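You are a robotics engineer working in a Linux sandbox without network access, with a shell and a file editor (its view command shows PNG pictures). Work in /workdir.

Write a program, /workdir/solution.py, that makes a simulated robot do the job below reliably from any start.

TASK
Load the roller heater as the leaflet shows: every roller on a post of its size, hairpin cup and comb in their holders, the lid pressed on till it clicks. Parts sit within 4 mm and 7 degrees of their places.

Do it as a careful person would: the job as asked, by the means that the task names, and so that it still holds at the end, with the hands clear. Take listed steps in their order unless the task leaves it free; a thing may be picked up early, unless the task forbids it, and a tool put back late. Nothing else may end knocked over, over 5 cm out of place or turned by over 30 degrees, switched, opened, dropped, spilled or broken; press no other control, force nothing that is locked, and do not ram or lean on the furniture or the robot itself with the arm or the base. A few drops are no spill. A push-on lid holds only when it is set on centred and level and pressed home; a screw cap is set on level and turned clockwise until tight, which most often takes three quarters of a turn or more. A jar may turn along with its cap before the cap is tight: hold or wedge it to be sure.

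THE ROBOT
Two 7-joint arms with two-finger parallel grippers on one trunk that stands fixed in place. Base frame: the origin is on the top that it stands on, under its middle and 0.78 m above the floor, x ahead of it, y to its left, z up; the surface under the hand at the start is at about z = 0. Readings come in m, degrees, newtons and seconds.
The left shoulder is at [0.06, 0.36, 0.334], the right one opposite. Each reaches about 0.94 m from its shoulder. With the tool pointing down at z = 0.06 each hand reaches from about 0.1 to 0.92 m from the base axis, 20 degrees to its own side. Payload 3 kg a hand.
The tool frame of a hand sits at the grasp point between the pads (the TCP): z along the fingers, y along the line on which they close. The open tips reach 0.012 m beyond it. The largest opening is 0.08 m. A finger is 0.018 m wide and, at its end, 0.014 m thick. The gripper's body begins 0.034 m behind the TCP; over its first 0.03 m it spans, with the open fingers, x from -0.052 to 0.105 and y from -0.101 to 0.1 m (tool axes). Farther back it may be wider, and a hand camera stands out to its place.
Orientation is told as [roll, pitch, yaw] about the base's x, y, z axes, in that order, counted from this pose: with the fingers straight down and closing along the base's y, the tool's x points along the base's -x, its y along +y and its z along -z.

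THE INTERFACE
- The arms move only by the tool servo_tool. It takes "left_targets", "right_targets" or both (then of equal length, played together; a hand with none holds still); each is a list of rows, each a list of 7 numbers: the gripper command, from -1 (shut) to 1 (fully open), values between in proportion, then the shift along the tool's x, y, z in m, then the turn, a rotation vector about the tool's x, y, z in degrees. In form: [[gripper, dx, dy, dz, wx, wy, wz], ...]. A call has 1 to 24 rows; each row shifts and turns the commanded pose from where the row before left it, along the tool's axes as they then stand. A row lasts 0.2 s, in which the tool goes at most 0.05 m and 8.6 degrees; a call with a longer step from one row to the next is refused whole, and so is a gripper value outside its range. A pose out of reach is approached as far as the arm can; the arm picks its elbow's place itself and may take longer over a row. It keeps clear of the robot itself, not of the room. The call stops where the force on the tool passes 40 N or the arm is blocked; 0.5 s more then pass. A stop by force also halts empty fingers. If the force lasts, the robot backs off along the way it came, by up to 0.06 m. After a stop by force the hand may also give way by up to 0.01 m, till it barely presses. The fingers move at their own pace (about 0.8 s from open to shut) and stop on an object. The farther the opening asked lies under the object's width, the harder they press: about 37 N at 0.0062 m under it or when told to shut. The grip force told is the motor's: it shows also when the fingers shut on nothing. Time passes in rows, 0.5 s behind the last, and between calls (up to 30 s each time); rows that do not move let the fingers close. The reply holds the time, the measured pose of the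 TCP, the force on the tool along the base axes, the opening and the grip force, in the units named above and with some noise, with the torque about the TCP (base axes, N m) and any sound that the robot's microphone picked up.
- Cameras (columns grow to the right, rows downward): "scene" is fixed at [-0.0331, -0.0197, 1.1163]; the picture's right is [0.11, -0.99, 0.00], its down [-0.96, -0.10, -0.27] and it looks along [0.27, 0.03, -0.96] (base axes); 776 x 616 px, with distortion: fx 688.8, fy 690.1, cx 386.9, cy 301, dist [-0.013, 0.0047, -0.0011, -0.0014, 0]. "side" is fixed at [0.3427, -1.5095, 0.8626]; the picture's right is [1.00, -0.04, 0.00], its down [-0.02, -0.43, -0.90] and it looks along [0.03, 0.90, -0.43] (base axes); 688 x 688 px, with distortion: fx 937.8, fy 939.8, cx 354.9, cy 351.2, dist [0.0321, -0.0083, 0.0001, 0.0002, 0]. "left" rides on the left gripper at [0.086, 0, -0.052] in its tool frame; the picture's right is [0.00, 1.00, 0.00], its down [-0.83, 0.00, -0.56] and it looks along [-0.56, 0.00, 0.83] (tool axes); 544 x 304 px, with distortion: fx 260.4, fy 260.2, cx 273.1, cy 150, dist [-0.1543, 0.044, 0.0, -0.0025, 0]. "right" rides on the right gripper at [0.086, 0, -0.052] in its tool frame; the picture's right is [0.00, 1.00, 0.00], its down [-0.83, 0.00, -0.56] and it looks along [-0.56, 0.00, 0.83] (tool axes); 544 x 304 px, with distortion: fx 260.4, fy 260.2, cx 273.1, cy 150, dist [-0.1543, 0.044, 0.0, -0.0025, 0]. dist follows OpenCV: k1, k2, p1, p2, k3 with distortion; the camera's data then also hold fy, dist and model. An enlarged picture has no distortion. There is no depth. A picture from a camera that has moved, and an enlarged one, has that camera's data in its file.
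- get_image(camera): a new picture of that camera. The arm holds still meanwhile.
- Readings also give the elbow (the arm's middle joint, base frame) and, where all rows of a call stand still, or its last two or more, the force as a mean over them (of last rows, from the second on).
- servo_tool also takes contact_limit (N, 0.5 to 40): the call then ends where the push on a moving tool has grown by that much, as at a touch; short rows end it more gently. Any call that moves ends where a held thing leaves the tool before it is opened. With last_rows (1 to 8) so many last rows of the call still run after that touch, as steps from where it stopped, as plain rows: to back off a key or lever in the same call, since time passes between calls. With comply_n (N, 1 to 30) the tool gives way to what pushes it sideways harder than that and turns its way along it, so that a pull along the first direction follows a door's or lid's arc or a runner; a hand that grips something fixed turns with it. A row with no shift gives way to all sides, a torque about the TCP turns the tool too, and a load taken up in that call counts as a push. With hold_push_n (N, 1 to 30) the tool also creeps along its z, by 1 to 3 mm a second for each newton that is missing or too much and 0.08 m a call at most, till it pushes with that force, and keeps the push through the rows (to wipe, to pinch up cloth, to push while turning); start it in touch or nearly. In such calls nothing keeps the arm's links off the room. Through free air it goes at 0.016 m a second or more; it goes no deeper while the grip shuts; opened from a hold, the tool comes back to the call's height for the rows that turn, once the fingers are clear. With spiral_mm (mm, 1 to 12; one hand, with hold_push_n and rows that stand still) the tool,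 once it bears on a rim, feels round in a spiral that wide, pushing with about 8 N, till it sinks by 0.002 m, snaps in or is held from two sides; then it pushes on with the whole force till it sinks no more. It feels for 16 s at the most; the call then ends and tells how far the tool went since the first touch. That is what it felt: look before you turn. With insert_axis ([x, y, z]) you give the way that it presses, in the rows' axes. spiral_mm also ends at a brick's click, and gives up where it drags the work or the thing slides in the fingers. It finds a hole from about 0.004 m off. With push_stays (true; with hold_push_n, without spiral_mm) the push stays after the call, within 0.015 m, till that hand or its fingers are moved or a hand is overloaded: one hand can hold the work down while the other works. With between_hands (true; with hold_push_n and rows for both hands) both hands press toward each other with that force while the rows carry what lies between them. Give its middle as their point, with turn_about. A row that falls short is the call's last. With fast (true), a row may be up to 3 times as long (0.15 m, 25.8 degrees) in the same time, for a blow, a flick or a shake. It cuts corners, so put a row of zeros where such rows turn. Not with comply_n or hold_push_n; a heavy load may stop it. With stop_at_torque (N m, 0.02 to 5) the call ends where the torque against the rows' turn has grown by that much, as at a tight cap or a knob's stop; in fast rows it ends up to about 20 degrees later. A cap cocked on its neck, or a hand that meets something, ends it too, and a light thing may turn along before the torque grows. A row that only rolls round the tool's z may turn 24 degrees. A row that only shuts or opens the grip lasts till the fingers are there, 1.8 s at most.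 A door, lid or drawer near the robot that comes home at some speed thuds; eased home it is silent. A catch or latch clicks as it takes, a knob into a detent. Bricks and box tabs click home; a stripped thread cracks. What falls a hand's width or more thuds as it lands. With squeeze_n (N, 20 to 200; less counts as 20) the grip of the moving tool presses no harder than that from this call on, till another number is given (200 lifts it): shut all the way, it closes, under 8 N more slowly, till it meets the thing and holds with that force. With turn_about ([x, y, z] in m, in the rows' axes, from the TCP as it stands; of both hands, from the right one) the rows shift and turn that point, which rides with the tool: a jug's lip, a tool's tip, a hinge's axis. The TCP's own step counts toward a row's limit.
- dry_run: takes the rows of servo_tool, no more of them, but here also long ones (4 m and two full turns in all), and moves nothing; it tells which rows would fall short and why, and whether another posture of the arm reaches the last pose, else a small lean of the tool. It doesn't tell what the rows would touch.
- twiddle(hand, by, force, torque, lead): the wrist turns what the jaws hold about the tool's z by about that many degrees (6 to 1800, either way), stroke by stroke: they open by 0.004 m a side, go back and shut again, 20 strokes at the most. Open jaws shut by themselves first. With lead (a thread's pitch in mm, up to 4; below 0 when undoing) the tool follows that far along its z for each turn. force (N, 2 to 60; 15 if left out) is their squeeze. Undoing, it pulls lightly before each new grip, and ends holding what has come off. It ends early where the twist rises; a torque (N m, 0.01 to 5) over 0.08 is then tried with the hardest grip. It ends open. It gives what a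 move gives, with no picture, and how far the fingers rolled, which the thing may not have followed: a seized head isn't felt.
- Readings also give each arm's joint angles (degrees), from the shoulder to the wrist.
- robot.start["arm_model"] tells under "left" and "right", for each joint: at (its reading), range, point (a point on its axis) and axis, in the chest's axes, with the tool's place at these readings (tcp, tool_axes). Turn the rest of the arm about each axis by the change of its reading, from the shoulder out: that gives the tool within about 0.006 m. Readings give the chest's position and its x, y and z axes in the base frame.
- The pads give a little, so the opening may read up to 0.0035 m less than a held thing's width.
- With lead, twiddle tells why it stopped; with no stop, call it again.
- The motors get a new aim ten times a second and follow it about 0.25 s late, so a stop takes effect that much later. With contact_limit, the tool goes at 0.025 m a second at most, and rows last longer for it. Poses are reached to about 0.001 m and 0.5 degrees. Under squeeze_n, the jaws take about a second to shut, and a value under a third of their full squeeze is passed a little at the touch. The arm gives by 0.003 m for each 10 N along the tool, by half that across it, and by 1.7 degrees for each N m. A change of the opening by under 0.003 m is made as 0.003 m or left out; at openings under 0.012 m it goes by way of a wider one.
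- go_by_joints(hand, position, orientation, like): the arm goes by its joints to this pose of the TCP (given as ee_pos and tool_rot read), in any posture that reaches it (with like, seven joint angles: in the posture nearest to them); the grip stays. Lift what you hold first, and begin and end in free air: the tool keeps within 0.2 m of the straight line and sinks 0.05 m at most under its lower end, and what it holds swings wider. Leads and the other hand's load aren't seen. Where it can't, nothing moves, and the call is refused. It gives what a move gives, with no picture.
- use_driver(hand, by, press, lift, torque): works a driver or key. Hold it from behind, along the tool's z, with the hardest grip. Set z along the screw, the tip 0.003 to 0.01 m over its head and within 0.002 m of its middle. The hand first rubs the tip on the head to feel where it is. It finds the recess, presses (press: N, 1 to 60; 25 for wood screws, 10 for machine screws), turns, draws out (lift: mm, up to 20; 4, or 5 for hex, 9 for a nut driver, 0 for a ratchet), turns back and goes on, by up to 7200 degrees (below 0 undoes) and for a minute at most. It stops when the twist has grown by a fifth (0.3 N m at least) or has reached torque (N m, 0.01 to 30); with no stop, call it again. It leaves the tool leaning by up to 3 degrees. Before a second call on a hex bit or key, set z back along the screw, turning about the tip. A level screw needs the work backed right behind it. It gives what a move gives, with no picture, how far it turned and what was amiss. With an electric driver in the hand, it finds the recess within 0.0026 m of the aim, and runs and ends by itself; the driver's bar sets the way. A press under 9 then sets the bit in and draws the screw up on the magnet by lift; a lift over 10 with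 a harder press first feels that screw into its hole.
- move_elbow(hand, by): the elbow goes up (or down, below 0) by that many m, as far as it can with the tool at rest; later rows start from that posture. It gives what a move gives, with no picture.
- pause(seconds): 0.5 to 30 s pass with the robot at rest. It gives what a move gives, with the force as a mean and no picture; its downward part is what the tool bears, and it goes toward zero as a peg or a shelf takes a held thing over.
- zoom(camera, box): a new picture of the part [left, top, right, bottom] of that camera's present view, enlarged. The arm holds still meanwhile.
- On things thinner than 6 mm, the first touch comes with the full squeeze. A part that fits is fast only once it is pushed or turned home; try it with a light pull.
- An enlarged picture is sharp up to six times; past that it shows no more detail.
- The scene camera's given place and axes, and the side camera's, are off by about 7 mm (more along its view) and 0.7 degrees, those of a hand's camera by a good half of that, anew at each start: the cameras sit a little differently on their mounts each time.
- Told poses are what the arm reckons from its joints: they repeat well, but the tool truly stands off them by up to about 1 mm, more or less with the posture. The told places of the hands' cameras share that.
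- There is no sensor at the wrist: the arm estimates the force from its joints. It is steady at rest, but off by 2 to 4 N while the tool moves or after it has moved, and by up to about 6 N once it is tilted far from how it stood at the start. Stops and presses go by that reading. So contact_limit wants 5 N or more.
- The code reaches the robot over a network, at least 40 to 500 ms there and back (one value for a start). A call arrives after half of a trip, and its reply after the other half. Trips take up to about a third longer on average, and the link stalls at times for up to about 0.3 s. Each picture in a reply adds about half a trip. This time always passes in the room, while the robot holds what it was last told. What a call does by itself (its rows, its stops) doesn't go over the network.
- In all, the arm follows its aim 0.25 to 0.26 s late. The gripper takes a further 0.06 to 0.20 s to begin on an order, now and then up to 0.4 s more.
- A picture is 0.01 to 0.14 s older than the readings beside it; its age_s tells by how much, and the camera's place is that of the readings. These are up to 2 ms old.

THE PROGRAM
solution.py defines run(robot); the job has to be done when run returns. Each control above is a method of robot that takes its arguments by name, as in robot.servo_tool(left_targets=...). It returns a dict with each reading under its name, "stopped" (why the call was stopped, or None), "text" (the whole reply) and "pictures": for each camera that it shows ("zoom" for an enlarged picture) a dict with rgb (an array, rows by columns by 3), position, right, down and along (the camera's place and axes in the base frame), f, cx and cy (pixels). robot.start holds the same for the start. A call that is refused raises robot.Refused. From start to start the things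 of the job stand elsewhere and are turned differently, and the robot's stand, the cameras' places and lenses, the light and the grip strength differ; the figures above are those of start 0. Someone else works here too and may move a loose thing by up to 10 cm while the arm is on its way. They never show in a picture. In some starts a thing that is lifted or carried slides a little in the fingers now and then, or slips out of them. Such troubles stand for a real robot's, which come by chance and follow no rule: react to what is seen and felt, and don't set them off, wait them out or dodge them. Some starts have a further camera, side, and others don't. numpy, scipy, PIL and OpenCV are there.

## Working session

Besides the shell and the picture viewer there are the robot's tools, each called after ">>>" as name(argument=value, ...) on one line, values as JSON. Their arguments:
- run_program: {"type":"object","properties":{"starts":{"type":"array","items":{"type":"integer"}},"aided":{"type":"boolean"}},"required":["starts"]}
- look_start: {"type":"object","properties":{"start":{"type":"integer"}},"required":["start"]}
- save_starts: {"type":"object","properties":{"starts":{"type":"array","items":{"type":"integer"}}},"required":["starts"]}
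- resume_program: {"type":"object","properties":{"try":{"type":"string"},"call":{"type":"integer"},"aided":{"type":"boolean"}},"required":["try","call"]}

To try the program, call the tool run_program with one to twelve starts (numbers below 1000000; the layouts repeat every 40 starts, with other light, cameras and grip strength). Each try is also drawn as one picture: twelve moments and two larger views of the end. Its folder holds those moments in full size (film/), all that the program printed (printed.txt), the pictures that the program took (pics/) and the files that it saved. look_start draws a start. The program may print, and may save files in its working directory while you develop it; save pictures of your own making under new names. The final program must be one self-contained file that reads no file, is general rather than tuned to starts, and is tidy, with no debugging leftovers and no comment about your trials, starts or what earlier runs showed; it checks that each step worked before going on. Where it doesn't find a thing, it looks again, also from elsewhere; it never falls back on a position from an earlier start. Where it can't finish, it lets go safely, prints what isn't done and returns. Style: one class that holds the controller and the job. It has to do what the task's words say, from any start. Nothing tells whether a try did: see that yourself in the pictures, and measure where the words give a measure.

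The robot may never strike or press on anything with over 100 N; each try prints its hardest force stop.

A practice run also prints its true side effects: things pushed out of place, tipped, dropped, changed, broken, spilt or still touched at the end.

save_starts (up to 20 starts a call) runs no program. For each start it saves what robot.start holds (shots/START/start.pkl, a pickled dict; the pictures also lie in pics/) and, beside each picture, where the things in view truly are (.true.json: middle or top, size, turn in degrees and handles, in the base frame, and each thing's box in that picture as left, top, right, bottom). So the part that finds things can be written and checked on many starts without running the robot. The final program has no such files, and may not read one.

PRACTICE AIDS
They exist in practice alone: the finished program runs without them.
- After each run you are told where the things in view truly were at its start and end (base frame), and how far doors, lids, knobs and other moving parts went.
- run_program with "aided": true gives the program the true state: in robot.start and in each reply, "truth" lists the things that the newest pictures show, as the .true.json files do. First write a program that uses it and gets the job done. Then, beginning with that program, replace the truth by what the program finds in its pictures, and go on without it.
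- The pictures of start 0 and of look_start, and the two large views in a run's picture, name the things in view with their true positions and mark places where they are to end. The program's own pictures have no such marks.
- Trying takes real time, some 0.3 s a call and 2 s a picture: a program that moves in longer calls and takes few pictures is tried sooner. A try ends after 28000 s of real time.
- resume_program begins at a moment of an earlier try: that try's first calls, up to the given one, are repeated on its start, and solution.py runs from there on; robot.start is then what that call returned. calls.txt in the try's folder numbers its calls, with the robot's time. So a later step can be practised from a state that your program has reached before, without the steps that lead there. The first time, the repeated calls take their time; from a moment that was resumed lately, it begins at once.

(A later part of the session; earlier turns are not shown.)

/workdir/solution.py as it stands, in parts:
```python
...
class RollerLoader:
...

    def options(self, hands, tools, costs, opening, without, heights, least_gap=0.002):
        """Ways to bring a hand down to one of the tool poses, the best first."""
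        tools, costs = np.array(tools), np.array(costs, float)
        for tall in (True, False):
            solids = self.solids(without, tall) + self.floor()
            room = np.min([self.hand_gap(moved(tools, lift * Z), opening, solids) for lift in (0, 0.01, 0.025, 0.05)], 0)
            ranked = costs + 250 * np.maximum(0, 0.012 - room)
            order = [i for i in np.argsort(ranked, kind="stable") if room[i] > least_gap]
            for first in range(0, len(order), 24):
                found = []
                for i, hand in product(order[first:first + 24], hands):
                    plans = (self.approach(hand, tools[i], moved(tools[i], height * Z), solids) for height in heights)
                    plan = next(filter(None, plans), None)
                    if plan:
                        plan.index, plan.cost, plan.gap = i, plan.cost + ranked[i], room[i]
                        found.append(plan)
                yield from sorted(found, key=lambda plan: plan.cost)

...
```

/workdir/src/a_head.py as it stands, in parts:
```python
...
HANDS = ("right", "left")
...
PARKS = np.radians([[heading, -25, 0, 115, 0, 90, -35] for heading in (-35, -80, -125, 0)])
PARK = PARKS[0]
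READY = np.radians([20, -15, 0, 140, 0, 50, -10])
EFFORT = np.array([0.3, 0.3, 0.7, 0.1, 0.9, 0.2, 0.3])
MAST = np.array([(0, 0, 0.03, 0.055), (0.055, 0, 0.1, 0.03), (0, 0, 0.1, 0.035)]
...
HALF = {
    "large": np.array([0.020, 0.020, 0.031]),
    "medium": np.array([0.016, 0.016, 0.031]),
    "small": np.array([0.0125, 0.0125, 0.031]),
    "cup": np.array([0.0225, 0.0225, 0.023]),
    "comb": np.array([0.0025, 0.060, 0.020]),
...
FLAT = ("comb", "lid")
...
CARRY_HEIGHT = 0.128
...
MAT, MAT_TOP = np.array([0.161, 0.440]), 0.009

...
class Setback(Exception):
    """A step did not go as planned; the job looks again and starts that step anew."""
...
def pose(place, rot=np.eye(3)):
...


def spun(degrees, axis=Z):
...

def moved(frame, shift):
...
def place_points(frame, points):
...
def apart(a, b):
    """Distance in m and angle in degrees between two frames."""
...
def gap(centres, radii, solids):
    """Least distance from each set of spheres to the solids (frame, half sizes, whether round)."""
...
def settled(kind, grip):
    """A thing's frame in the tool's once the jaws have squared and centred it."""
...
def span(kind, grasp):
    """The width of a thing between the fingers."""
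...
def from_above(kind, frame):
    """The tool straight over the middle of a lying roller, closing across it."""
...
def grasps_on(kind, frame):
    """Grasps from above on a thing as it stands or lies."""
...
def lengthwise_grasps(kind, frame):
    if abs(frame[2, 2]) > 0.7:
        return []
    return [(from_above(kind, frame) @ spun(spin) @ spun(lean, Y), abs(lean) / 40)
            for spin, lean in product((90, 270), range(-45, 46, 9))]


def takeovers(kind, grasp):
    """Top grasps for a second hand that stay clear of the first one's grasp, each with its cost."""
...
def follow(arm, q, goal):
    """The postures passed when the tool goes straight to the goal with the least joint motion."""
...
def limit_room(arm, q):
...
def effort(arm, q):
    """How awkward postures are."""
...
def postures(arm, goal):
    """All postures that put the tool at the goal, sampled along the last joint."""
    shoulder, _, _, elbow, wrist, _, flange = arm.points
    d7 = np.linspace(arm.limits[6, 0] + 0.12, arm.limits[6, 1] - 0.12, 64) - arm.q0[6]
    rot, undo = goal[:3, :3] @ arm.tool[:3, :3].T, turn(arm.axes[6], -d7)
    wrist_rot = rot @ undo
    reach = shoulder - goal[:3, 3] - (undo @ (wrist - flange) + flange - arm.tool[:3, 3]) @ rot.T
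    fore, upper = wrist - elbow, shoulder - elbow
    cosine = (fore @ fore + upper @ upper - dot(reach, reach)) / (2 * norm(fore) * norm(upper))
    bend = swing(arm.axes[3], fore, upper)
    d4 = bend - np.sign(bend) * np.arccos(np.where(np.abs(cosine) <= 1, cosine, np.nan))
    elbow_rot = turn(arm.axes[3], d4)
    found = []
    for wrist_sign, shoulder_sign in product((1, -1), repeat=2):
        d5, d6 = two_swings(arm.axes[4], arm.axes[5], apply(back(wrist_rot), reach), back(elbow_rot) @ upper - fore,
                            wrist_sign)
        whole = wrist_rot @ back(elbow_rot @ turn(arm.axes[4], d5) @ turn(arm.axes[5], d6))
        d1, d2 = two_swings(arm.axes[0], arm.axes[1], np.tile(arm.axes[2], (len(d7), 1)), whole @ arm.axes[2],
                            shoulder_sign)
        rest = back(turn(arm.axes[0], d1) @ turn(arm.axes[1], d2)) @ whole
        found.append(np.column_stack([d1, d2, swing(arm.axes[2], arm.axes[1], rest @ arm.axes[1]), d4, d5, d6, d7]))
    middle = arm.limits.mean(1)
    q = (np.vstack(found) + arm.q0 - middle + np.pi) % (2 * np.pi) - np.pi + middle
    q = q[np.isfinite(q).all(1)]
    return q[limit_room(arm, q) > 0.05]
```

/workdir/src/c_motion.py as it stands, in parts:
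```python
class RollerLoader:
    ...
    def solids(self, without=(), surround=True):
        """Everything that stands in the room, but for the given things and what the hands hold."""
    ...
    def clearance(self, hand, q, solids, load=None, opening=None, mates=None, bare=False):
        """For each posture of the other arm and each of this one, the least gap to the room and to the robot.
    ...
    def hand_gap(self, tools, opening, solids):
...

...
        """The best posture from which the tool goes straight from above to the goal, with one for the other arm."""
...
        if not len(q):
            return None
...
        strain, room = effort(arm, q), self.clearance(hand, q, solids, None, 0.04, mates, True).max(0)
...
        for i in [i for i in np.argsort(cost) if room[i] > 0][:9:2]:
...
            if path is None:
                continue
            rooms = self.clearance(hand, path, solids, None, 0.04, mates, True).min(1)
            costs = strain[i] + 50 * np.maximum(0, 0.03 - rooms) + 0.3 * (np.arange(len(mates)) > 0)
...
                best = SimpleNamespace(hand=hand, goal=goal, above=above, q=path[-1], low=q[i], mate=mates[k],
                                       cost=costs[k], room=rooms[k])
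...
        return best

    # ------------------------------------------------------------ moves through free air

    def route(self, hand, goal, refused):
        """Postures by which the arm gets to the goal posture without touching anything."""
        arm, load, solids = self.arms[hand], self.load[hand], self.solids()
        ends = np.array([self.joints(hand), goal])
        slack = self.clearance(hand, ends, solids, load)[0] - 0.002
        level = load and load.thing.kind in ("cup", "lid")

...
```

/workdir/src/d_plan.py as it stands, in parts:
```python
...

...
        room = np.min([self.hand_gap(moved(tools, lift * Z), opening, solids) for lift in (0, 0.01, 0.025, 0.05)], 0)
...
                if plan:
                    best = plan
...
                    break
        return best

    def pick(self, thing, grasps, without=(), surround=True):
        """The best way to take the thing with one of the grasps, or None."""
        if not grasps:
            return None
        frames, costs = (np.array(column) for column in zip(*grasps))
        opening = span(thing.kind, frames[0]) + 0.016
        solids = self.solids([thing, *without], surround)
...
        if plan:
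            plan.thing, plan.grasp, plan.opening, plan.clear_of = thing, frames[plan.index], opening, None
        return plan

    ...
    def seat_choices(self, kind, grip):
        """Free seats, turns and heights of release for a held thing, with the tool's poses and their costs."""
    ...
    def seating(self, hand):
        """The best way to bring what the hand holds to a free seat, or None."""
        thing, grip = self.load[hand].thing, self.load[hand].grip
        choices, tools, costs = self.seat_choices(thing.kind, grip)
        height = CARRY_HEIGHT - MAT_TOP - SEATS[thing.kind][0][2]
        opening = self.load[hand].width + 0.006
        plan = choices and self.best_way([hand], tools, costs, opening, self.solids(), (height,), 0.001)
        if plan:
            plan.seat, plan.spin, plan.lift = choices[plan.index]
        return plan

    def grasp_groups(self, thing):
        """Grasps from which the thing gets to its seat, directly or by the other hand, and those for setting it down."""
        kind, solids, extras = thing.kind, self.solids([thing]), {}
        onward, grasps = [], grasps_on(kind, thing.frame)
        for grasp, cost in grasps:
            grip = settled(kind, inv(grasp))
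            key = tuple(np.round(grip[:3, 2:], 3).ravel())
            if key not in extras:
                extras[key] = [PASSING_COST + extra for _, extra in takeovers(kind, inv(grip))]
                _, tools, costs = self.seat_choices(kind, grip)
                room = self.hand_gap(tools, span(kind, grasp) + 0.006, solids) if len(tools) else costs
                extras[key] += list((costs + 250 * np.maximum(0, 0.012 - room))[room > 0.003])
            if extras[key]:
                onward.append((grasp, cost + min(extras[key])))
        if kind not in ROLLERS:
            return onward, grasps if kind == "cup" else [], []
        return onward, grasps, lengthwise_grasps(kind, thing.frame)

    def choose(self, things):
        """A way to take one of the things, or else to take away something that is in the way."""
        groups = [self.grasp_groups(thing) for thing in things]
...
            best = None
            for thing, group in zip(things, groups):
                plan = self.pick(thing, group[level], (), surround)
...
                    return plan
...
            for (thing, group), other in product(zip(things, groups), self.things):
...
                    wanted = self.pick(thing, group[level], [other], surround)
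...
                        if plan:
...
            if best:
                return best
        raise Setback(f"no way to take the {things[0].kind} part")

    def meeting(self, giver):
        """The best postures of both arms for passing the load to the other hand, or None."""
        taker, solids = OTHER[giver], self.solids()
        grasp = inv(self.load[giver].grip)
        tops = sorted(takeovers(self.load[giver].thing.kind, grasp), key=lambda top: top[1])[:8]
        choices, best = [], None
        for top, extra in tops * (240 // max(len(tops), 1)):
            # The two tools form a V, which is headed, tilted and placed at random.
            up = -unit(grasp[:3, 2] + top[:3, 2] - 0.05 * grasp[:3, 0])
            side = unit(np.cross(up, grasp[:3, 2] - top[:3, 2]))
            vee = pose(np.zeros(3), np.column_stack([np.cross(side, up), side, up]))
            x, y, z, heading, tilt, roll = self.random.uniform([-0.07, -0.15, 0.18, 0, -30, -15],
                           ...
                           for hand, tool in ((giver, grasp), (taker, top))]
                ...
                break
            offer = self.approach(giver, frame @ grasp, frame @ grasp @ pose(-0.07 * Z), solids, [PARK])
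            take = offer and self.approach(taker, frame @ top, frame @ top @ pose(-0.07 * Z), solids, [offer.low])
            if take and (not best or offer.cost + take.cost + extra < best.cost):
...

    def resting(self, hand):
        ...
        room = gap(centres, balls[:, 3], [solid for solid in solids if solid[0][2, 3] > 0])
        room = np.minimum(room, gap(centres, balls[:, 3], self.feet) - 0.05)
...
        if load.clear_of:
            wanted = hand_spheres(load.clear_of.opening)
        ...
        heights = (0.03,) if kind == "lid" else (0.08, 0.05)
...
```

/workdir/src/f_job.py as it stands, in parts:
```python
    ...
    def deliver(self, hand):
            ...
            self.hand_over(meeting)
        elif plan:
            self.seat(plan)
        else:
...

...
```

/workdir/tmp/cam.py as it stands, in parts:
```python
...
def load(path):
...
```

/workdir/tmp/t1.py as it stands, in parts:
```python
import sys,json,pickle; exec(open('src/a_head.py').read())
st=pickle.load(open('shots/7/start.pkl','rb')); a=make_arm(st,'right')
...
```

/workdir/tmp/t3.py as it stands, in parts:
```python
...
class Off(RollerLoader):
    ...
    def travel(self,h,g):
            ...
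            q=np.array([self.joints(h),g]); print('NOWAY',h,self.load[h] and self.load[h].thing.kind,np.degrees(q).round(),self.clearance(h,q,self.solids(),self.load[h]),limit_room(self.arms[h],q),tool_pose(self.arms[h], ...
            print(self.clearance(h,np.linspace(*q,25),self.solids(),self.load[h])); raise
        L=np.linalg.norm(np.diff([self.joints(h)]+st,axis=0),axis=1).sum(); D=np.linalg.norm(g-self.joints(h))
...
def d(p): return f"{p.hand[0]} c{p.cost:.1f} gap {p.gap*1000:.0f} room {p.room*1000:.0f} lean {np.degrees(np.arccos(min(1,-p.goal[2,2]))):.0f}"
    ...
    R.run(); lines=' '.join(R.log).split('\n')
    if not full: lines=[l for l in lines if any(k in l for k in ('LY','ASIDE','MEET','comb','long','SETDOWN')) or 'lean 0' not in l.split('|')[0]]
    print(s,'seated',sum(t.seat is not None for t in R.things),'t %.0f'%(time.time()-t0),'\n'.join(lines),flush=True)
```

```bash
cd /workdir && python - <<'E'
s=open('src/d_plan.py').read()
a=s.index('    def options'); b=s.index('    def pick')
s=s[:a]+'''    def best_way(self, hands, tools, costs, opening, solids, heights, least_gap):
        """The best way to bring a hand straight down to one of the tool poses, or None."""
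        tools, best = np.array(tools), None
        room = np.min([self.hand_gap(moved(tools, lift * Z), opening, solids) for lift in (0, 0.01, 0.025, 0.05)], 0)
        costs = costs + 250 * np.maximum(0, 0.012 - room) + self.random.uniform(0, self.setbacks, len(tools))
        order = [i for i in np.argsort(costs, kind="stable") if room[i] > least_gap]
        for i, hand in product(order[:200], hands):
            extra = costs[i] + self.random.uniform(0, self.setbacks)
            for rank, height in enumerate(heights):
                limit = best.cost - 0.2 - extra - 0.5 * rank if best else np.inf
                plan = self.approach(hand, tools[i], moved(tools[i], height * Z), solids, PARKS, limit)
                if plan:
                    best = plan
                    best.index, best.gap, best.cost = i, room[i], plan.cost + extra + 0.5 * rank
                    break
        return best

'''+s[b:]
s=s.replace('''plan = next(self.options(HANDS, thing.frame @ frames, costs, opening, solids, (0.11, 0.075, 0.05), 0.002), None)''','''plan = self.best_way(HANDS, thing.frame @ frames, costs, opening, solids, (0.11, 0.075, 0.05), 0.002)''')
s=s.replace('''next(self.options([hand], tools, costs, opening, self.solids(), (height,), 0.001), None)''','''self.best_way([hand], tools, costs, opening, self.solids(), (height,), 0.001)''')
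s=s.replace('''        return next(self.options([hand], tools, np.repeat(costs[best], len(spins)), load.width + 0.012, solids,
                                 heights, 0.002), None)''','''        return self.best_way([hand], tools, np.repeat(costs[best], len(spins)), load.width + 0.012, solids, heights, 0.002)''')
s=s.replace('''        room = np.minimum(room, gap(centres, balls[:, 3], self.feet) - 0.05)
''','''        room = np.minimum(room, gap(centres, balls[:, 3], self.feet) - 0.05)
        room[(np.abs(place_points(inv(self.mat), centres)[..., :2]) > MAT).any((1, 2))] = 0
''')
a=s.index('    def choose'); b=s.index('    def meeting')
s=s[:a]+'''    def choose(self, things):
        """A way to take one of the things, or else to take away something that is in the way."""
        groups = [self.grasp_groups(thing) for thing in things]
        for surround, level in product((True, False), range(3)):
            best = None
            for thing, group in zip(things, groups):
                plan = self.pick(thing, group[level], (), surround)
                if plan and plan.cost < EASY:
                    return plan
                best = plan if plan and (not best or plan.cost < best.cost) else best
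            for (thing, group), other in product(zip(things, groups), self.things):
                near = apart(thing.frame, other.frame)[0] < 0.1 + HALF[other.kind][0]
                if near and other.seat is None and other is not thing and other.kind != "comb":
                    wanted = self.pick(thing, group[level], [other], surround)
                    if wanted and (not best or wanted.cost + PASSING_COST < best.cost):
                        plan = self.pick(other, grasps_on(other.kind, other.frame), (), surround)
                        if plan:
                            best, plan.clear_of, plan.cost = plan, wanted, wanted.cost + PASSING_COST
            if best:
                return best
        raise Setback(f"no way to take the {things[0].kind} part")

'''+s[b:]
s=s.replace('''            offer = self.approach(giver, frame @ grasp, frame @ grasp @ pose(-0.07 * Z), solids, [PARK])
''','''            offer = self.approach(giver, frame @ grasp, frame @ grasp @ pose(-0.07 * Z), solids, [PARK])
''')
open('src/d_plan.py','w').write(s)
s=open('src/a_head.py').read()
s=s.replace('''PASSING_COST = 3
''','''PASSING_COST, EASY, AWKWARD = 3, 7.5, 4
''')
open('src/a_head.py','w').write(s)
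s=open('src/f_job.py').read()
s=s.replace('plan.cost < 2.5 * PASSING_COST','plan.cost < EASY')
open('src/f_job.py','w').write(s)
s=open('src/c_motion.py').read()
a=s.index('    def approach'); b=s.index('    # ------------------------------------------------------------ moves through')
s=s[:a]+'''    def approach(self, hand, goal, above, solids, mates=PARKS, limit=np.inf):
        """The best posture from which the tool goes straight from above to the goal, with one for the other arm."""
        arm, best = self.arms[hand], None
        q = postures(arm, goal) if limit > 0.5 else np.empty((0, 7))
        q = q[effort(arm, q) < min(limit, AWKWARD)]
        if not len(q):
            return None
        q = q[np.argsort(effort(arm, q))[:30]]
        strain, room = effort(arm, q), self.clearance(hand, q, solids, None, 0.04, mates, True).max(0)
        cost = strain + 50 * np.maximum(0, 0.03 - room)
        for i in [i for i in np.argsort(cost) if room[i] > 0][:9:2]:
            path = follow(arm, q[i], above) if cost[i] < limit else None
            if path is None:
                continue
            rooms = self.clearance(hand, path, solids, None, 0.04, mates, True).min(1)
            costs = strain[i] + 50 * np.maximum(0, 0.03 - rooms) + 0.3 * (np.arange(len(mates)) > 0)
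            k = np.where(rooms > 0, costs, np.inf).argmin()
            if rooms[k] > 0 and costs[k] < limit:
                best = SimpleNamespace(hand=hand, goal=goal, above=above, q=path[-1], low=q[i], mate=mates[k],
                                       cost=costs[k], room=rooms[k])
                limit = best.cost - 0.3
        return best

'''+s[b:]
open('src/c_motion.py','w').write(s)
E
export OMP_NUM_THREADS=1 OPENBLAS_NUM_THREADS=1; (timeout 550 python tmp/t3.py 0 0 0 1 2 14 21 23 24 > tmp/o0.txt 2>&1 & timeout 550 python tmp/t3.py 0 0 4 22 26 27 30 5 > tmp/o1.txt 2>&1; wait); head -c 7500 tmp/o0.txt; head -c 7500 tmp/o1.txt
```

```text
0 seated 13 t 22 
  medium [ 0.222 -0.328]   l c4.4 gap 47 room 28 lean 12 | seat lift 0 l c2.5 gap 11 room 69 lean 12 
  medium [ 0.173 -0.178] LY  l c4.7 gap 11 room 49 lean 0 off [-0.001  0.    -0.019] 
      MEET 2.6 [0.309 0.02  0.231] [ 0.355 -0.065 -0.933] [16, -23, 44, 160, 0, 23, 32] [33, 14, -3, 125, 54, 94, -3] | seat lift 0 r c2.1 gap 11 room 78 lean 0 
  small [ 0.174 -0.24 ] LY  r c6.4 gap 10 room 60 lean 45 off [-0.004  0.     0.019] | seat lift 0 r c6.8 gap 10 room 29 lean 45 
  lid [0.397 0.405]  ASIDE l c10.6 gap 92 room 133 lean 0 | SETDOWN [0.458 0.394 0.051] 
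  comb [0.252 0.38 ]   r c7.9 gap 11 room 38 lean 14 off [ 0.005 -0.052  0.017] | seat lift 0.006 r c4.4 gap 6 room 62 lean 12 
1 seated 13 t 23 
  large [ 0.191 -0.385]   l c6.5 gap 18 room 30 lean 36 | seat lift 0 l c3.3 gap 12 room 37 lean 36 
  large [ 0.167 -0.256] LY  l c3.7 gap 7 room 26 lean 18 off [-0.001  0.     0.019] | SETDOWN [ 0.33  -0.22   0.029] 
  small [ 0.332 -0.277]  ASIDE l c8.1 gap 17 room 41 lean 0 | SETDOWN [ 0.39 -0.28  0.04] 
  large [ 0.33 -0.22] LY  l c5.1 gap 8 room 33 lean 0 off [-0.001 -0.    -0.019] 
      MEET 3.2 [0.351 0.085 0.234] [-0.226 -0.783 -0.58 ] [43, -15, -16, 158, 71, 53, -142] [68, -9, -11, 155, 3, -3, -18] | seat lift 0 r c1.9 gap 12 room 80 lean 0 
  lid [0.405 0.292]  ASIDE r c6.3 gap 92 room 121 lean 0 | SETDOWN [0.465 0.3   0.052] 
  comb [0.26 0.27]   r c3.3 gap 21 room 24 lean 0 off [0.    0.    0.017] | seat lift 0.003 r c2.9 gap 6 room 61 lean 0 
2 seated 13 t 20 
  medium [ 0.163 -0.064] LY  l c6.9 gap 5 room 38 lean 12 off [-0.001  0.    -0.019] 
      MEET 2.6 [ 0.38  -0.073  0.211] [ 0.202 -0.356 -0.913] [51, 3, 4, 144, 14, 9, -8] [-11, 10, 26, 134, 52, 83, -3] | seat lift 0 r c2.1 gap 11 room 78 lean 0 
  lid [0.405 0.392]  ASIDE l c7.9 gap 92 room 132 lean 0 | SETDOWN [0.465 0.4   0.051] 
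  comb [0.26 0.37]   r c5.6 gap 9 room 34 lean 8 off [0.005 0.    0.017] | seat lift 0.003 r c2.8 gap 6 room 61 lean 0 
14 seated 13 t 19 
  medium [ 0.203 -0.377]   l c6.8 gap 19 room 6 lean 24 | seat lift 0 l c3.6 gap 10 room 60 lean 24 
  lid [0.398 0.348]  ASIDE r c8.9 gap 91 room 120 lean 0 | SETDOWN [0.457 0.333 0.052] 
  comb [0.252 0.334]   r c5.9 gap 13 room 35 lean 12 off [ 0.    -0.052  0.017] | seat lift 0 r c4.2 gap 4 room 44 lean 12 
21 seated 13 t 21 
  small [ 0.192 -0.392]   l c7.2 gap 14 room 35 lean 36 | seat lift 0 l c5.2 gap 10 room 55 lean 36 
  lid [0.355 0.342]  ASIDE r c12.9 gap 92 room 76 lean 0 | SETDOWN [0.415 0.35  0.052] 
  comb [0.21 0.32]   r c9.9 gap 21 room 30 lean 36 off [ 0.    -0.052  0.017] | seat lift 0 r c5.5 gap 4 room 20 lean 36 
NOWAY right large [[  52.    5.  -60.  164. -161.  -27.    4.]
 [  56.    9.    0.  137.    2.   23.   -7.]] [[0.023 0.034]] [0.051 0.654] [[ 0.211 -0.34   0.11 ]
 [ 0.361  0.094  0.179]] [-35. -25.   0. 115.   0.  90. -35.]
[[ 0.023  0.015  0.005 -0.018 -0.003 -0.001 -0.009 -0.005  0.005  0.01   0.025  0.043  0.048  0.046  0.047  0.045  0.045  0.046  0.049  0.053  0.056  0.048  0.043
   0.035  0.034]]
Setback: no clear way for the right arm
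NOWAY right large [[  52.    5.  -60.  164. -161.  -27.    4.]
 [  27.   14.   27.  127.    8.   42. -104.]] [[0.023 0.034]] [0.051 0.826] [[ 0.211 -0.34   0.11 ]
 [ 0.361  0.094  0.179]] [-35. -25.   0. 115.   0.  90. -35.]
[[ 0.023  0.009  0.002 -0.005 -0.021 -0.016  0.008 -0.012 -0.007  0.006  0.027  0.025  0.016  0.01   0.007  0.007  0.01   0.012  0.016  0.022  0.031  0.042  0.041
   0.033  0.034]]
Setback: no clear way for the right arm
NOWAY right large [[  52.    5.  -60.  164. -161.  -27.    4.]
 [  72.    2.  -19.  145.  -10.   21.   30.]] [[0.023 0.034]] [0.051 0.499] [[ 0.211 -0.34   0.11 ]
 [ 0.362  0.032  0.179]] [-35. -25.   0. 115.   0.  90. -35.]
[[ 0.023  0.018  0.01  -0.017 -0.016  0.007  0.004 -0.009 -0.004  0.011  0.019  0.029  0.029  0.031  0.036  0.042  0.048  0.051  0.047  0.044  0.042  0.041  0.038
   0.033  0.034]]
Setback: no clear way for the right arm
NOWAY right large [[  52.    5.  -60.  164. -161.  -27.    4.]
 [  33.   15.   22.  124.    8.   47. -118.]] [[0.023 0.034]] [0.051 0.868] [[ 0.211 -0.34   0.11 ]
 [ 0.361  0.094  0.179]] [-35. -25.   0. 115.   0.  90. -35.]
[[ 0.023  0.007  0.001  0.    -0.021 -0.014  0.005 -0.01  -0.004  0.014  0.027  0.014  0.005 -0.001 -0.004 -0.004 -0.003 -0.002  0.002  0.009  0.018  0.029  0.044
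   0.034  0.034]]
Setback: no clear way for the right arm
NOWAY right large [[  52.    5.  -60.  164. -161.  -27.    4.]
 [  60.    2.   -8.  146.   -3.   20.    9.]] [[0.023 0.034]] [0.051 0.487] [[ 0.211 -0.34   0.11 ]
 [ 0.362  0.032  0.179]] [-35. -25.   0. 115.   0.  90. -35.]
[[ 0.023  0.019  0.009 -0.017 -0.014  0.01   0.    -0.008 -0.002  0.015  0.022  0.028  0.028  0.032  0.038  0.044  0.05   0.052  0.049  0.046  0.043  0.041  0.038
   0.033  0.034]]
Setback: no clear way for the right arm
NOWAY right large [[  52.    5.  -60.  164. -161.  -27.    4.]
 [  68.   12.   -9.  128.  -15.   41.  100.]] [[0.023 0.034]] [0.051 0.336] [[ 0.211 -0.34   0.11 ]
 [ 0.361  0.094  0.179]] [-35. -25.   0. 115.   0.  90. -35.]
[[ 0.023  0.01   0.    -0.006 -0.011 -0.019  0.001 -0.004 -0.006 -0.     0.017  0.029  0.033  0.034  0.031  0.03   0.033  0.038  0.046  0.057  0.071  0.058  0.049
   0.037  0.034]]
Setback: no clear way for the right arm
NOWAY right large [[  52.    5.  -60.  164. -161.  -27.    4.]
 [  23.    3.   22.  139.    7.   49. -155.]] [[0.023 0.034]] [0.051 0.611] [[ 0.211 -0.34   0.11 ]
 [ 0.364 -0.03   0.179]] [-35. -25.   0. 115.   0.  90. -35.]
[[ 0.023  0.011  0.004 -0.009 -0.013 -0.018 -0.001  0.003 -0.003  0.004  0.014  0.026  0.028  0.021  0.016  0.013  0.011  0.011  0.013  0.018  0.025  0.036  0.041
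   0.033  0.034]]
Setback: no clear way for the right arm
NOWAY right large [[  52.    5.  -60.  164. -161.  -27.    4.]
 [  46.    2.    6.  146.    5.   20.  -13.]] [[0.023 0.034]] [0.051 0.488] [[ 0.211 -0.34   0.11 ]
 [ 0.362  0.032  0.179]] [-35. -25.   0. 115.   0.  90. -35.]
[[ 0.023  0.019  0.007 -0.017 -0.011  0.01  -0.004 -0.007  0.001  0.017  0.024  0.031  0.033  0.038  0.044  0.05   0.055  0.057  0.053  0.049  0.045  0.043  0.039
   0.033  0.034]]
Setback: no clear way for the right arm
23 seated 0 t 28 
  large [ 0.211 -0.34 ]   r c6.2 gap 21 room 28 lean 12 | seat lift 0 r c1.3 gap 12 room 87 lean 12 | seat lift 0 r c2.0 gap 12 room 87 lean 12 | seat lift 0 r c2.5 gap 12 room 87 lean 12 | seat lift 0 r c2.9 gap 12 room 87 lean 12 | seat lift 0 r c3.9 gap 12 room 87 lean 12 | seat lift 0 r c4.1 gap 12 room 87 lean 12 | seat lift 0 r c3.9 gap 12 room 87 lean 12 | seat lift 0 r c3.2 gap 12 room 87 lean 12
NOWAY right small [[ 21. -13.  -7. 171.  15.  65.  10.]
 [156.  31. -73. 165.  58. -16.  17.]] [[0.054 0.033]] [0.045 0.137] [[ 0.197 -0.279  0.126]
 [ 0.308 -0.032  0.178]] [-35. -25.   0. 115.   0.  90. -35.]
[[ 0.054  0.063  0.068  0.073  0.068  0.06   0.052  0.044  0.036  0.03   0.021  0.012  0.004 -0.    -0.002 -0.001 -0.004 -0.011 -0.02  -0.016 -0.008 -0.003  0.018
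   0.013  0.033]]
Setback: no clear way for the right arm
NOWAY right small [[ 20. -22.  -7. 171.  13.  74.  13.]
 [156.  31. -73. 165.  58. -16.  17.]] [[0.055 0.033]] [0.051 0.137] [[ 0.197 -0.279  0.163]
 [ 0.308 -0.032  0.178]] [-35. -25.   0. 115.   0.  90. -35.]
[[ 0.055  0.066  0.075  0.084  0.091  0.084  0.07   0.058  0.046  0.035  0.025  0.016  0.008  0.003 -0.003 -0.007 -0.012 -0.019 -0.027 -0.018 -0.011 -0.003  0.016
   0.012  0.033]]
Setback: no clear way for the right arm
NOWA4 seated 13 t 23 
  large [ 0.199 -0.291]   l c4.6 gap 8 room 33 lean 12 | seat lift 0 l c1.9 gap 12 room 87 lean 12 
  small [ 0.252 -0.381]   l c7.1 gap 6 room 7 lean 12 | seat lift 0 l c2.6 gap 9 room 69 lean 12 
  lid [0.343 0.35 ]  ASIDE r c14.4 gap 92 room 67 lean 0 | SETDOWN [0.403 0.358 0.052] 
  comb [0.198 0.328]   l c11.4 gap 9 room 12 lean 48 off [ 0.    -0.052  0.017] | seat lift 0.006 l c8.7 gap 2 room 3 lean 48 
22 seated 13 t 30 
  large [ 0.111 -0.222] LY  l c3.0 gap 8 room 30 lean 18 off [-0.001  0.     0.   ] | SETDOWN [ 0.22  -0.21   0.029] 
  medium [ 0.21  -0.155]  ASIDE l c10.0 gap 14 room 51 lean 0 | SETDOWN [ 0.34 -0.23  0.04] 
  large [ 0.22 -0.21] LY  l c7.0 gap 5 room 51 lean 12 off [-0.001 -0.    -0.019] 
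      MEET 3.2 [ 0.334 -0.01   0.198] [ 0.217 -0.29  -0.932] [51, -6, 3, 158, 1, 7, -8] [-66, 70, 82, 153, -3, 32, -57] | seat lift 0 r c2.0 gap 12 room 80 lean 0 
  small [ 0.122 -0.094] LY  l c6.1 gap 11 room 8 lean 9 off [-0.004  0.    -0.019] 
      MEET 3.2 [ 0.308 -0.101  0.244] [-0.051 -0.302 -0.952] [50, -2, 11, 139, 23, 31, -13] [95, -67, -88, 154, 0, 57, -57] | seat lift 0 r c2.1 gap 10 room 78 lean 0 
  lid [0.355 0.342]  ASIDE r c12.9 gap 92 room 76 lean 0 | SETDOWN [0.415 0.35  0.052] 
  comb [0.21 0.32]   r c9.9 gap 21 room 30 lean 36 off [ 0.    -0.052  0.017] | seat lift 0 r c5.5 gap 4 room 20 lean 36 
NOWAY right None [[ -35.  -25.    0.  115.    0.   90.  -35.]
 [  56.   12.  -81.  151. -156.  -29.   43.]] [[0.17  0.044]] [1.03  0.069] [[ 0.398 -0.597  0.531]
 [ 0.307 -0.44   0.135]] [-35. -25.   0. 115.   0.  90. -35.]
[[ 0.17   0.154  0.137  0.121  0.105  0.087  0.07   0.054  0.038  0.024  0.011  0.001 -0.006 -0.017 -0.017 -0.003  0.025  0.021  0.004  0.009  0.016  0.016  0.01
   0.026  0.044]]
Setback: no clear way for the right arm
26 seated 13 t 34 
  medium [ 0.166 -0.229] LY  l c12.2 gap 4 room 33 lean 45 off [-0.001  0.     0.   ] | seat lift 0.012 l c11.8 gap 7 room 12 lean 45 
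  small [ 0.196 -0.347]   l c7.6 gap 8 room 27 lean 24 | seat lift 0 l c4.0 gap 10 room 83 lean 24 
  small [ 0.197 -0.4  ]   l c8.0 gap 39 room 6 lean 24 | seat lift 0 l c4.8 gap 10 room 64 lean 24 
  lid [0.405 0.292]  ASIDE r c6.3 gap 92 room 121 lean 0 | SETDOWN [0.465 0.3   0.052] 
  comb [0.26 0.27]   r c3.3 gap 21 room 24 lean 0 off [0.    0.    0.017] | seat lift 0.003 r c2.9 gap 6 room 61 lean 0 
27 seated 13 t 27 
  small [ 0.175 -0.284] LY  r c6.0 gap 10 room 46 lean 45 off [-0.004  0.     0.019] | seat lift 0 r c6.8 gap 10 room 23 lean 45 
  small [ 0.17  -0.116] LY  l c5.0 gap 11 room 30 lean 9 off [-0.004  0.    -0.019] 
      MEET 2.9 [0.38  0.095 0.231] [-0.67  -0.446 -0.593] [17, 5, 4, 133, 42, 82, -132] [66, -5, -10, 147, 15, 8, -28] | seat lift 0 r c2.0 gap 10 room 78 lean 0 
  lid [0.405 0.292]  ASIDE r c6.3 gap 92 room 121 lean 0 | SETDOWN [0.465 0.3   0.052] 
  comb [0.26 0.27]   r c3.3 gap 21 room 24 lean 0 off [0.    0.    0.017] | seat lift 0.003 r c2.9 gap 6 room 61 lean 0 
30 seated 13 t 19 
  large [ 0.164 -0.186] LY  l c7.5 gap 5 room 32 lean 15 off [-0.001  0.    -0.019] 
      MEET 3.5 [ 0.369 -0.01   0.233] [ 0.581 -0.266 -0.769] [-20, -24, 77, 160, 3, -7, 32] [28, 14, -1, 119, 45, 91, 52] | seat lift 0 r c1.9 gap 12 room 80 lean 0 
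  medium [ 0.167 -0.259] LY  r c7.0 gap 11 room 43 lean 45 off [-0.001  0.     0.019] | seat lift 0 r c7.2 gap 3 room 34 lean 45 
  lid [0.405 0.292]  ASIDE r c6.3 gap 92 room 121 lean 0 | SETDOWN [0.465 0.3   0.052] 
  comb [0.26 0.27]   r c3.3 gap 21 room 24 lean 0 off [0.    0.    0.017] | seat lift 0.003 r c2.9 gap 6 room 61 lean 0 
5 seated 13 t 27 
  large [ 0.164 -0.212] LY  l c4.6 gap 17 room 27 lean 0 off [-0.001  0.    -0.019] 
      MEET 3.1 [ 0.324 -0.027  0.24 ] [ 0.326 -0.235 -0.916] [19, -15, 40, 156, 1, 14, -3] [46, -8, -23, 151, 72, 73, 57] | seat lift 0 r c2.1 gap 12 room 80 lean 0 
  medium [0.164 0.11 ] LY  r c4.1 gap 13 room 36 lean 0 off [-0.001  0.    -0.019] 
      MEET 2.9 [ 0.377 -0.015  0.22 ] [ 0.132  0.327 -0.936] [51, -8, -2, 154, 23, 16, -28] [2, 11, 23, 133, 66, 78, 12] | seat lift 0 l c1.8 gap 11 room 78 lean 0 
  small [ 0.169 -0.092] LY  l c4.7 gap 11 room 32 lean 9 off [-0.004  0.    -0.019] 
      MEET 3.1 [0.358 0.051 0.197] [ 0.283 -0.319 -0.905] [51, -10, -4, 165, 5, 0, 27] [22, 31, 16, 101, 33, 95, -97] | seat lift 0 r c1.8 gap 10 room 78 lean 0 
  lid [0.405 0.442]  ASIDE l c8.3 gap 92 room 148 lean 0 | SETDOWN [0.465 0.45  0.051] 
  comb [0.26 0.42]   r c5.8 gap 21 room 36 lean 12 off [0.    0.035 0.017] | seat lift 0 r c3.4 gap 4 room 48 lean 12 
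```

```bash
cd /workdir && python - <<'E'
s=open('src/a_head.py').read()
s=s.replace('''PASSING_COST, EASY, AWKWARD = 3, 7.5, 4
''','''PASSING_COST, DETOUR_COST, EASY = 3, 6, 7.5
''')
s=s.replace('''EFFORT = np.array(''','''NATURAL = np.radians([[-60, -50, -55, 0, -90, -180, -180], [110, 70, 55, 180, 90, 180, 180]])
EFFORT = np.array(''')
s=s.replace('''    return q[limit_room(arm, q) > 0.05]''','''    return q[(limit_room(arm, q) > 0.05) & ((q > NATURAL[0]) & (q < NATURAL[1])).all(1)]''')
s=s.replace('"""All postures that put','"""The natural postures that put')
open('src/a_head.py','w').write(s)
s=open('src/c_motion.py').read()
s=s.replace('min(limit, AWKWARD)','limit')
open('src/c_motion.py','w').write(s)
s=open('src/d_plan.py').read()
a=s.index('    def best_way'); b=s.index('    def pick')
s=s[:a]+'''    def best_way(self, hands, tools, costs, opening, solids, heights, least_gap):
        """The best way to bring a hand straight down to one of the tool poses, or None.

        After setbacks chance has a say, so that another way is tried."""
        tools, best, bar = np.array(tools), None, np.inf
        room = np.min([self.hand_gap(moved(tools, lift * Z), opening, solids) for lift in (0, 0.01, 0.025, 0.05)], 0)
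        costs = costs + 250 * np.maximum(0, 0.012 - room)
        ranks = costs[:, None] + self.random.uniform(0, self.setbacks, (len(tools), len(hands)))
        order = [divmod(k, len(hands)) for k in np.argsort(ranks, None, "stable") if room[k // len(hands)] > least_gap]
        for i, h in order[:500]:
            for lower, height in enumerate(heights):
                above, rank = moved(tools[i], height * Z), ranks[i, h] + 0.5 * lower
                plan = self.approach(hands[h], tools[i], above, solids, PARKS, bar - rank)
                if plan:
                    best, bar = plan, plan.cost + rank - 0.2
                    best.index, best.gap, best.cost = i, room[i], plan.cost + costs[i]
                    break
        return best

'''+s[b:]
a=s.index('    def grasp_groups'); b=s.index('    def meeting')
s=s[:a]+'''    def rated_grasps(self, thing):
        """Grasps with the cost of what follows: going to the seat, passing the thing on, or setting it down."""
        kind, solids, extras, rated = thing.kind, self.solids([thing]), {}, []
        for grasp, cost in grasps_on(kind, thing.frame):
            grip = settled(kind, inv(grasp))
            key = tuple(np.round(grip[:3, 2:], 3).ravel())
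            if key not in extras:
                _, tools, costs = self.seat_choices(kind, grip)
                room = self.hand_gap(tools, span(kind, grasp) + 0.006, solids) if len(tools) else costs
                extras[key] = min([*(costs + 250 * np.maximum(0, 0.012 - room))[room > 0.003],
                                   *(PASSING_COST + extra for _, extra in takeovers(kind, inv(grip))),
                                   np.inf if kind in FLAT else DETOUR_COST])
            if extras[key] < np.inf:
                rated.append((grasp, cost + extras[key]))
        return rated

    def choose(self, things):
        """A way to take one of the things, or else to take away something that is in the way."""
        choices = [(thing, self.rated_grasps(thing)) for thing in things]
        choices += [(thing, lengthwise_grasps(thing.kind, thing.frame)) for thing in things]
        for surround in (True, False):
            best = None
            for thing, grasps in choices:
                plan = self.pick(thing, grasps, (), surround)
                if plan and plan.cost < EASY:
                    return plan
                best = plan if plan and (not best or plan.cost < best.cost) else best
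            for (thing, grasps), other in product(choices, self.things):
                near = apart(thing.frame, other.frame)[0] < 0.1 + HALF[other.kind][0]
                if near and other.seat is None and other is not thing and other.kind != "comb":
                    extra = PASSING_COST if other.kind == "lid" else DETOUR_COST
                    wanted = self.pick(thing, grasps, [other], surround)
                    if wanted and (not best or wanted.cost + extra < best.cost):
                        plan = self.pick(other, grasps_on(other.kind, other.frame), (), surround)
                        if plan:
                            best, plan.clear_of, plan.cost = plan, wanted, wanted.cost + extra
            if best:
                return best
        raise Setback(f"no way to take the {things[0].kind} part")

'''+s[b:]
open('src/d_plan.py','w').write(s)
s=open('src/a_head.py').read()
s=s.replace('''    if abs(frame[2, 2]) > 0.7:
        return []
    return [(from_above(kind, frame) @ spun(spin) @ spun(lean, Y), abs(lean) / 40)''','''    """Grasps across the end faces of a lying roller, good only for setting it down elsewhere."""
    if abs(frame[2, 2]) > 0.7:
        return []
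    return [(from_above(kind, frame) @ spun(spin) @ spun(lean, Y), DETOUR_COST + 2 + abs(lean) / 40)''')
open('src/a_head.py','w').write(s)
s=open('src/f_job.py').read()
s=s.replace('''        elif plan:
''','''        elif plan and (plan.cost < EASY + 2 or load.thing.kind in FLAT):
''')
open('src/f_job.py','w').write(s)
s=open('tmp/t3.py').read()
s=s.replace("            print(self.clearance(h,np.linspace(*q,25),self.solids(),self.load[h])); raise","            raise")
s=s.replace("    if not full: lines","    if full==2: lines=[l for l in lines if any(k in l for k in ('long','SETDOWN')) and 'lid' not in l or any(float(x)>8 for x in __import__('re').findall(r'(?: c|MEET )([\\d.]+)',l)) and 'lid' not in l]\n    if not full: lines")
open('tmp/t3.py','w').write(s)
E
export OMP_NUM_THREADS=1 OPENBLAS_NUM_THREADS=1; (timeout 570 python tmp/t3.py 0 2 $(seq 0 2 39) > tmp/o0.txt 2>&1 & timeout 570 python tmp/t3.py 1 2 $(seq 1 2 39) > tmp/o1.txt 2>&1; wait); head -c 6000 tmp/o0.txt; head -c 6000 tmp/o1.txt
```

```text
NOWAY left None [[ 67.  -2.   3. 132. -30.  47.  99.]
 [-35. -25.   0. 115.   0.  90. -35.]] [[-0.005  0.245]] [0.354 1.03 ] [[ 0.282 -0.121  0.277]
 [ 0.398  0.597  0.531]] [ 29.  23.  -1. 110.  19. 113.  48.]
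Setback: no clear way for the left arm
0 seated 13 t 24   small [ 0.174 -0.24 ] LY  r c6.4 gap 10 room 60 lean 45 off [-0.004  0.     0.019] | seat lift 0 r c8.2 gap 2 room 72 lean 45 
2 seated 13 t 20 
4 seated 13 t 22   comb [0.198 0.328]   l c11.4 gap 9 room 12 lean 48 off [ 0.    -0.052  0.017] | seat lift 0.006 l c8.7 gap 2 room 3 lean 48 
6 seated 13 t 22 
8 seated 13 t 19 
Setback: the left hand ended 13 mm from its goal (None)
10 seated 13 t 20   medium [ 0.168 -0.268] LY  l c9.9 gap 5 room 6 lean 29 off [-0.001  0.    -0.019] 
12 seated 13 t 22 
14 seated 13 t 21 
16 seated 13 t 23   large [ 0.161 -0.058] LY  l c7.4 gap 17 room 33 lean 0 off [-0.001  0.     0.019] | SETDOWN [ 0.315 -0.12   0.029] 
18 seated 13 t 21   small [ 0.179 -0.258] LY  r c6.4 gap 10 room 58 lean 45 off [-0.004  0.     0.019] | seat lift 0 r c8.3 gap 2 room 72 lean 45 
20 seated 13 t 21 
22 seated 13 t 34   large [ 0.111 -0.222] LY  l c11.0 gap 8 room 30 lean 18 off [-0.001  0.     0.   ] | SETDOWN [ 0.22  -0.21   0.029] 
  large [ 0.22 -0.21] LY  l c10.2 gap 6 room 14 lean 9 off [-0.001  0.     0.019] | SETDOWN [ 0.22  -0.23   0.029] 
  large [ 0.22 -0.23] LY  l c10.1 gap 6 room 39 lean 12 off [-0.001 -0.     0.019] | SETDOWN [ 0.22  -0.23   0.029] 
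  large [ 0.22 -0.23] LY  l c8.6 gap 4 room 32 lean 12 off [-0.001 -0.    -0.012] 
  comb [0.21 0.32]   r c9.9 gap 21 room 30 lean 36 off [ 0.    -0.052  0.017] | seat lift 0 r c5.5 gap 4 room 20 lean 36 
24 seated 13 t 23   small [ 0.178 -0.277] LY  r c6.5 gap 10 room 51 lean 45 off [-0.004  0.     0.019] | seat lift 0 r c8.6 gap 2 room 57 lean 45 
26 seated 13 t 24   medium [ 0.166 -0.229] LY  l c9.8 gap 5 room 35 lean 18 off [-0.001  0.     0.019] | SETDOWN [ 0.285 -0.26   0.025] 
  small [ 0.197 -0.4  ]   r c8.2 gap 40 room 41 lean 48 | seat lift 0 r c6.8 gap 2 room 38 lean 48 
28 seated 13 t 28 
30 seated 13 t 18 
Setback: the right hand ended 110 mm from its goal (unreachable)
32 seated 13 t 24 
34 seated 13 t 21 
36 seated 13 t 20 
38 seated 13 t 21 
1 seated 13 t 18   large [ 0.191 -0.385]   l c8.5 gap 9 room 22 lean 36 | seat lift 0 l c4.4 gap 12 room 72 lean 36 
NOWAY left None [[ 59. -11.  21. 143. -42.  71. -51.]
 [-35. -25.   0. 115.   0.  90. -35.]] [[0.031 0.244]] [0.541 1.03 ] [[ 0.244 -0.002  0.273]
 [ 0.399  0.597  0.531]] [  44.   34.    4.   87.   19.  118. -131.]
Setback: no clear way for the left arm
NOWAY left None [[ 59. -11.  21. 143. -42.  71. -51.]
 [-35. -25.   0. 115.   0.  90. -35.]] [[0.031 0.244]] [0.541 1.03 ] [[ 0.244 -0.002  0.273]
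 [ 0.399  0.597  0.531]] [  44.   34.    4.   87.   19.  118. -131.]
Setback: no clear way for the left arm
3 seated 13 t 34       MEET 3.5 [0.288 0.023 0.225] [ 0.635  0.358 -0.685] [55, -7, 18, 147, -51, 63, -47] [44, 30, 4, 95, 19, 113, -132] | seat lift 0 r c2.1 gap 11 room 78 lean 0 | seat lift 0 r c2.1 gap 11 room 78 lean 0 [long 3 4.4/2.0] 
5 seated 13 t 23 
7 seated 13 t 19 
9 seated 13 t 19   small [ 0.163 -0.271] LY  l c7.2 gap 10 room 35 lean 45 off [-0.004  0.     0.019] | seat lift 0 l c8.5 gap 2 room 72 lean 45 
NOWAY left None [[-35. -25.   0. 115.   0.  90. -35.]
 [ 46.  12.  30. 124. -69.  64. -25.]] [[0.245 0.037]] [1.03  0.865] [[ 0.398  0.597  0.531]
 [ 0.32  -0.143  0.244]] [ 20.  17.   6. 122.  15.  87.  12.]
Setback: no clear way for the left arm
11 seated 13 t 32   medium [0.173 0.242] LY  r c8.1 gap 9 room 27 lean 9 off [-0.001  0.    -0.012] 
13 seated 13 t 25   medium [ 0.168 -0.266] LY  l c8.9 gap 11 room 31 lean 18 off [-0.001  0.     0.019] | SETDOWN [ 0.266 -0.252  0.025] 
15 seated 13 t 19 
17 seated 13 t 18 
19 seated 13 t 20 
21 seated 13 t 21   comb [0.21 0.32]   r c9.9 gap 21 room 30 lean 36 off [ 0.    -0.052  0.017] | seat lift 0 r c5.5 gap 4 room 20 lean 36 
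23 seated 13 t 23 
25 seated 13 t 19 
27 seated 13 t 21 
29 seated 13 t 18 
31 seated 13 t 23 
33 seated 13 t 22   medium [ 0.163 -0.261] LY  l c8.8 gap 11 room 35 lean 36 off [-0.001  0.     0.019] | SETDOWN [ 0.27  -0.2    0.025] 
35 seated 13 t 21 
NOWAY left None [[ 81.  16.  -2. 132. -61. 100. -18.]
 [-35. -25.   0. 115.   0.  90. -35.]] [[0.061 0.244]] [0.729 1.03 ] [[0.324 0.031 0.232]
 [0.398 0.597 0.531]] [  56.   21.   -3.   93.    3.   91. -137.]
Setback: no clear way for the left arm
NOWAY left None [[ 81.  16.  -2. 132. -61. 100. -18.]
 [-35. -25.   0. 115.   0.  90. -35.]] [[0.061 0.244]] [0.729 1.03 ] [[0.324 0.031 0.232]
 [0.398 0.597 0.531]] [  56.   21.   -3.   93.    3.   91. -137.]
Setback: no clear way for the left arm
NOWAY left None [[ 81.  16.  -2. 132. -61. 100. -18.]
 [-35. -25.   0. 115.   0.  90. -35.]] [[0.061 0.244]] [0.729 1.03 ] [[0.324 0.031 0.232]
 [0.398 0.597 0.531]] [  56.   21.   -3.   93.    3.   91. -137.]
Setback: no clear way for the left arm
NOWAY left None [[ 81.  16.  -2. 132. -61. 100. -18.]
 [-35. -25.   0. 115.   0.  90. -35.]] [[0.061 0.244]] [0.729 1.03 ] [[0.324 0.031 0.232]
 [0.398 0.597 0.531]] [  56.   21.   -3.   93.    3.   91. -137.]
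Setback: no clear way for the left arm
NOWAY left None [[ 81.  16.  -2. 132. -61. 100. -18.]
 [-35. -25.   0. 115.   0.  90. -35.]] [[0.061 0.244]] [0.729 1.03 ] [[0.324 0.031 0.232]
 [0.398 0.597 0.531]] [  56.   21.   -3.   93.    3.   91. -137.]
Setback: no clear way for the left arm
NOWAY left None [[ 81.  16.  -2. 132. -61. 100. -18.]
 [-35. -25.   0. 115.   0.  90. -35.]] [[0.061 0.244]] [0.729 1.03 ] [[0.324 0.031 0.232]
 [0.398 0.597 0.531]] [  56.   21.   -3.   93.    3.   91. -137.]
Setback: no clear way for the left arm
NOWAY left None [[ 81.  16.  -2. 132. -61. 100. -18.]
 [-35. -25.   0. 115.   0.  90. -35.]] [[0.061 0.244]] [0.729 1.03 ] [[0.324 0.031 0.232]
 [0.398 0.597 0.531]] [  56.   21.   -3.   93.    3.   91. -137.]
Setback: no clear way for the left arm
NOWAY left None [[ 81.  16.  -2. 132. -61. 100. -18.]
 [-35. -25.   0. 115.   0.  90. -35.]] [[0.061 0.244]] [0.729 1.03 ] [[0.324 0.031 0.232]
 [0.398 0.597 0.531]] [  56.   21.   -3.   93.    3.   91. -137.]
Setback: no clear way for the left arm
37 seated 9 t 77 
39 seated 13 t 20 
```

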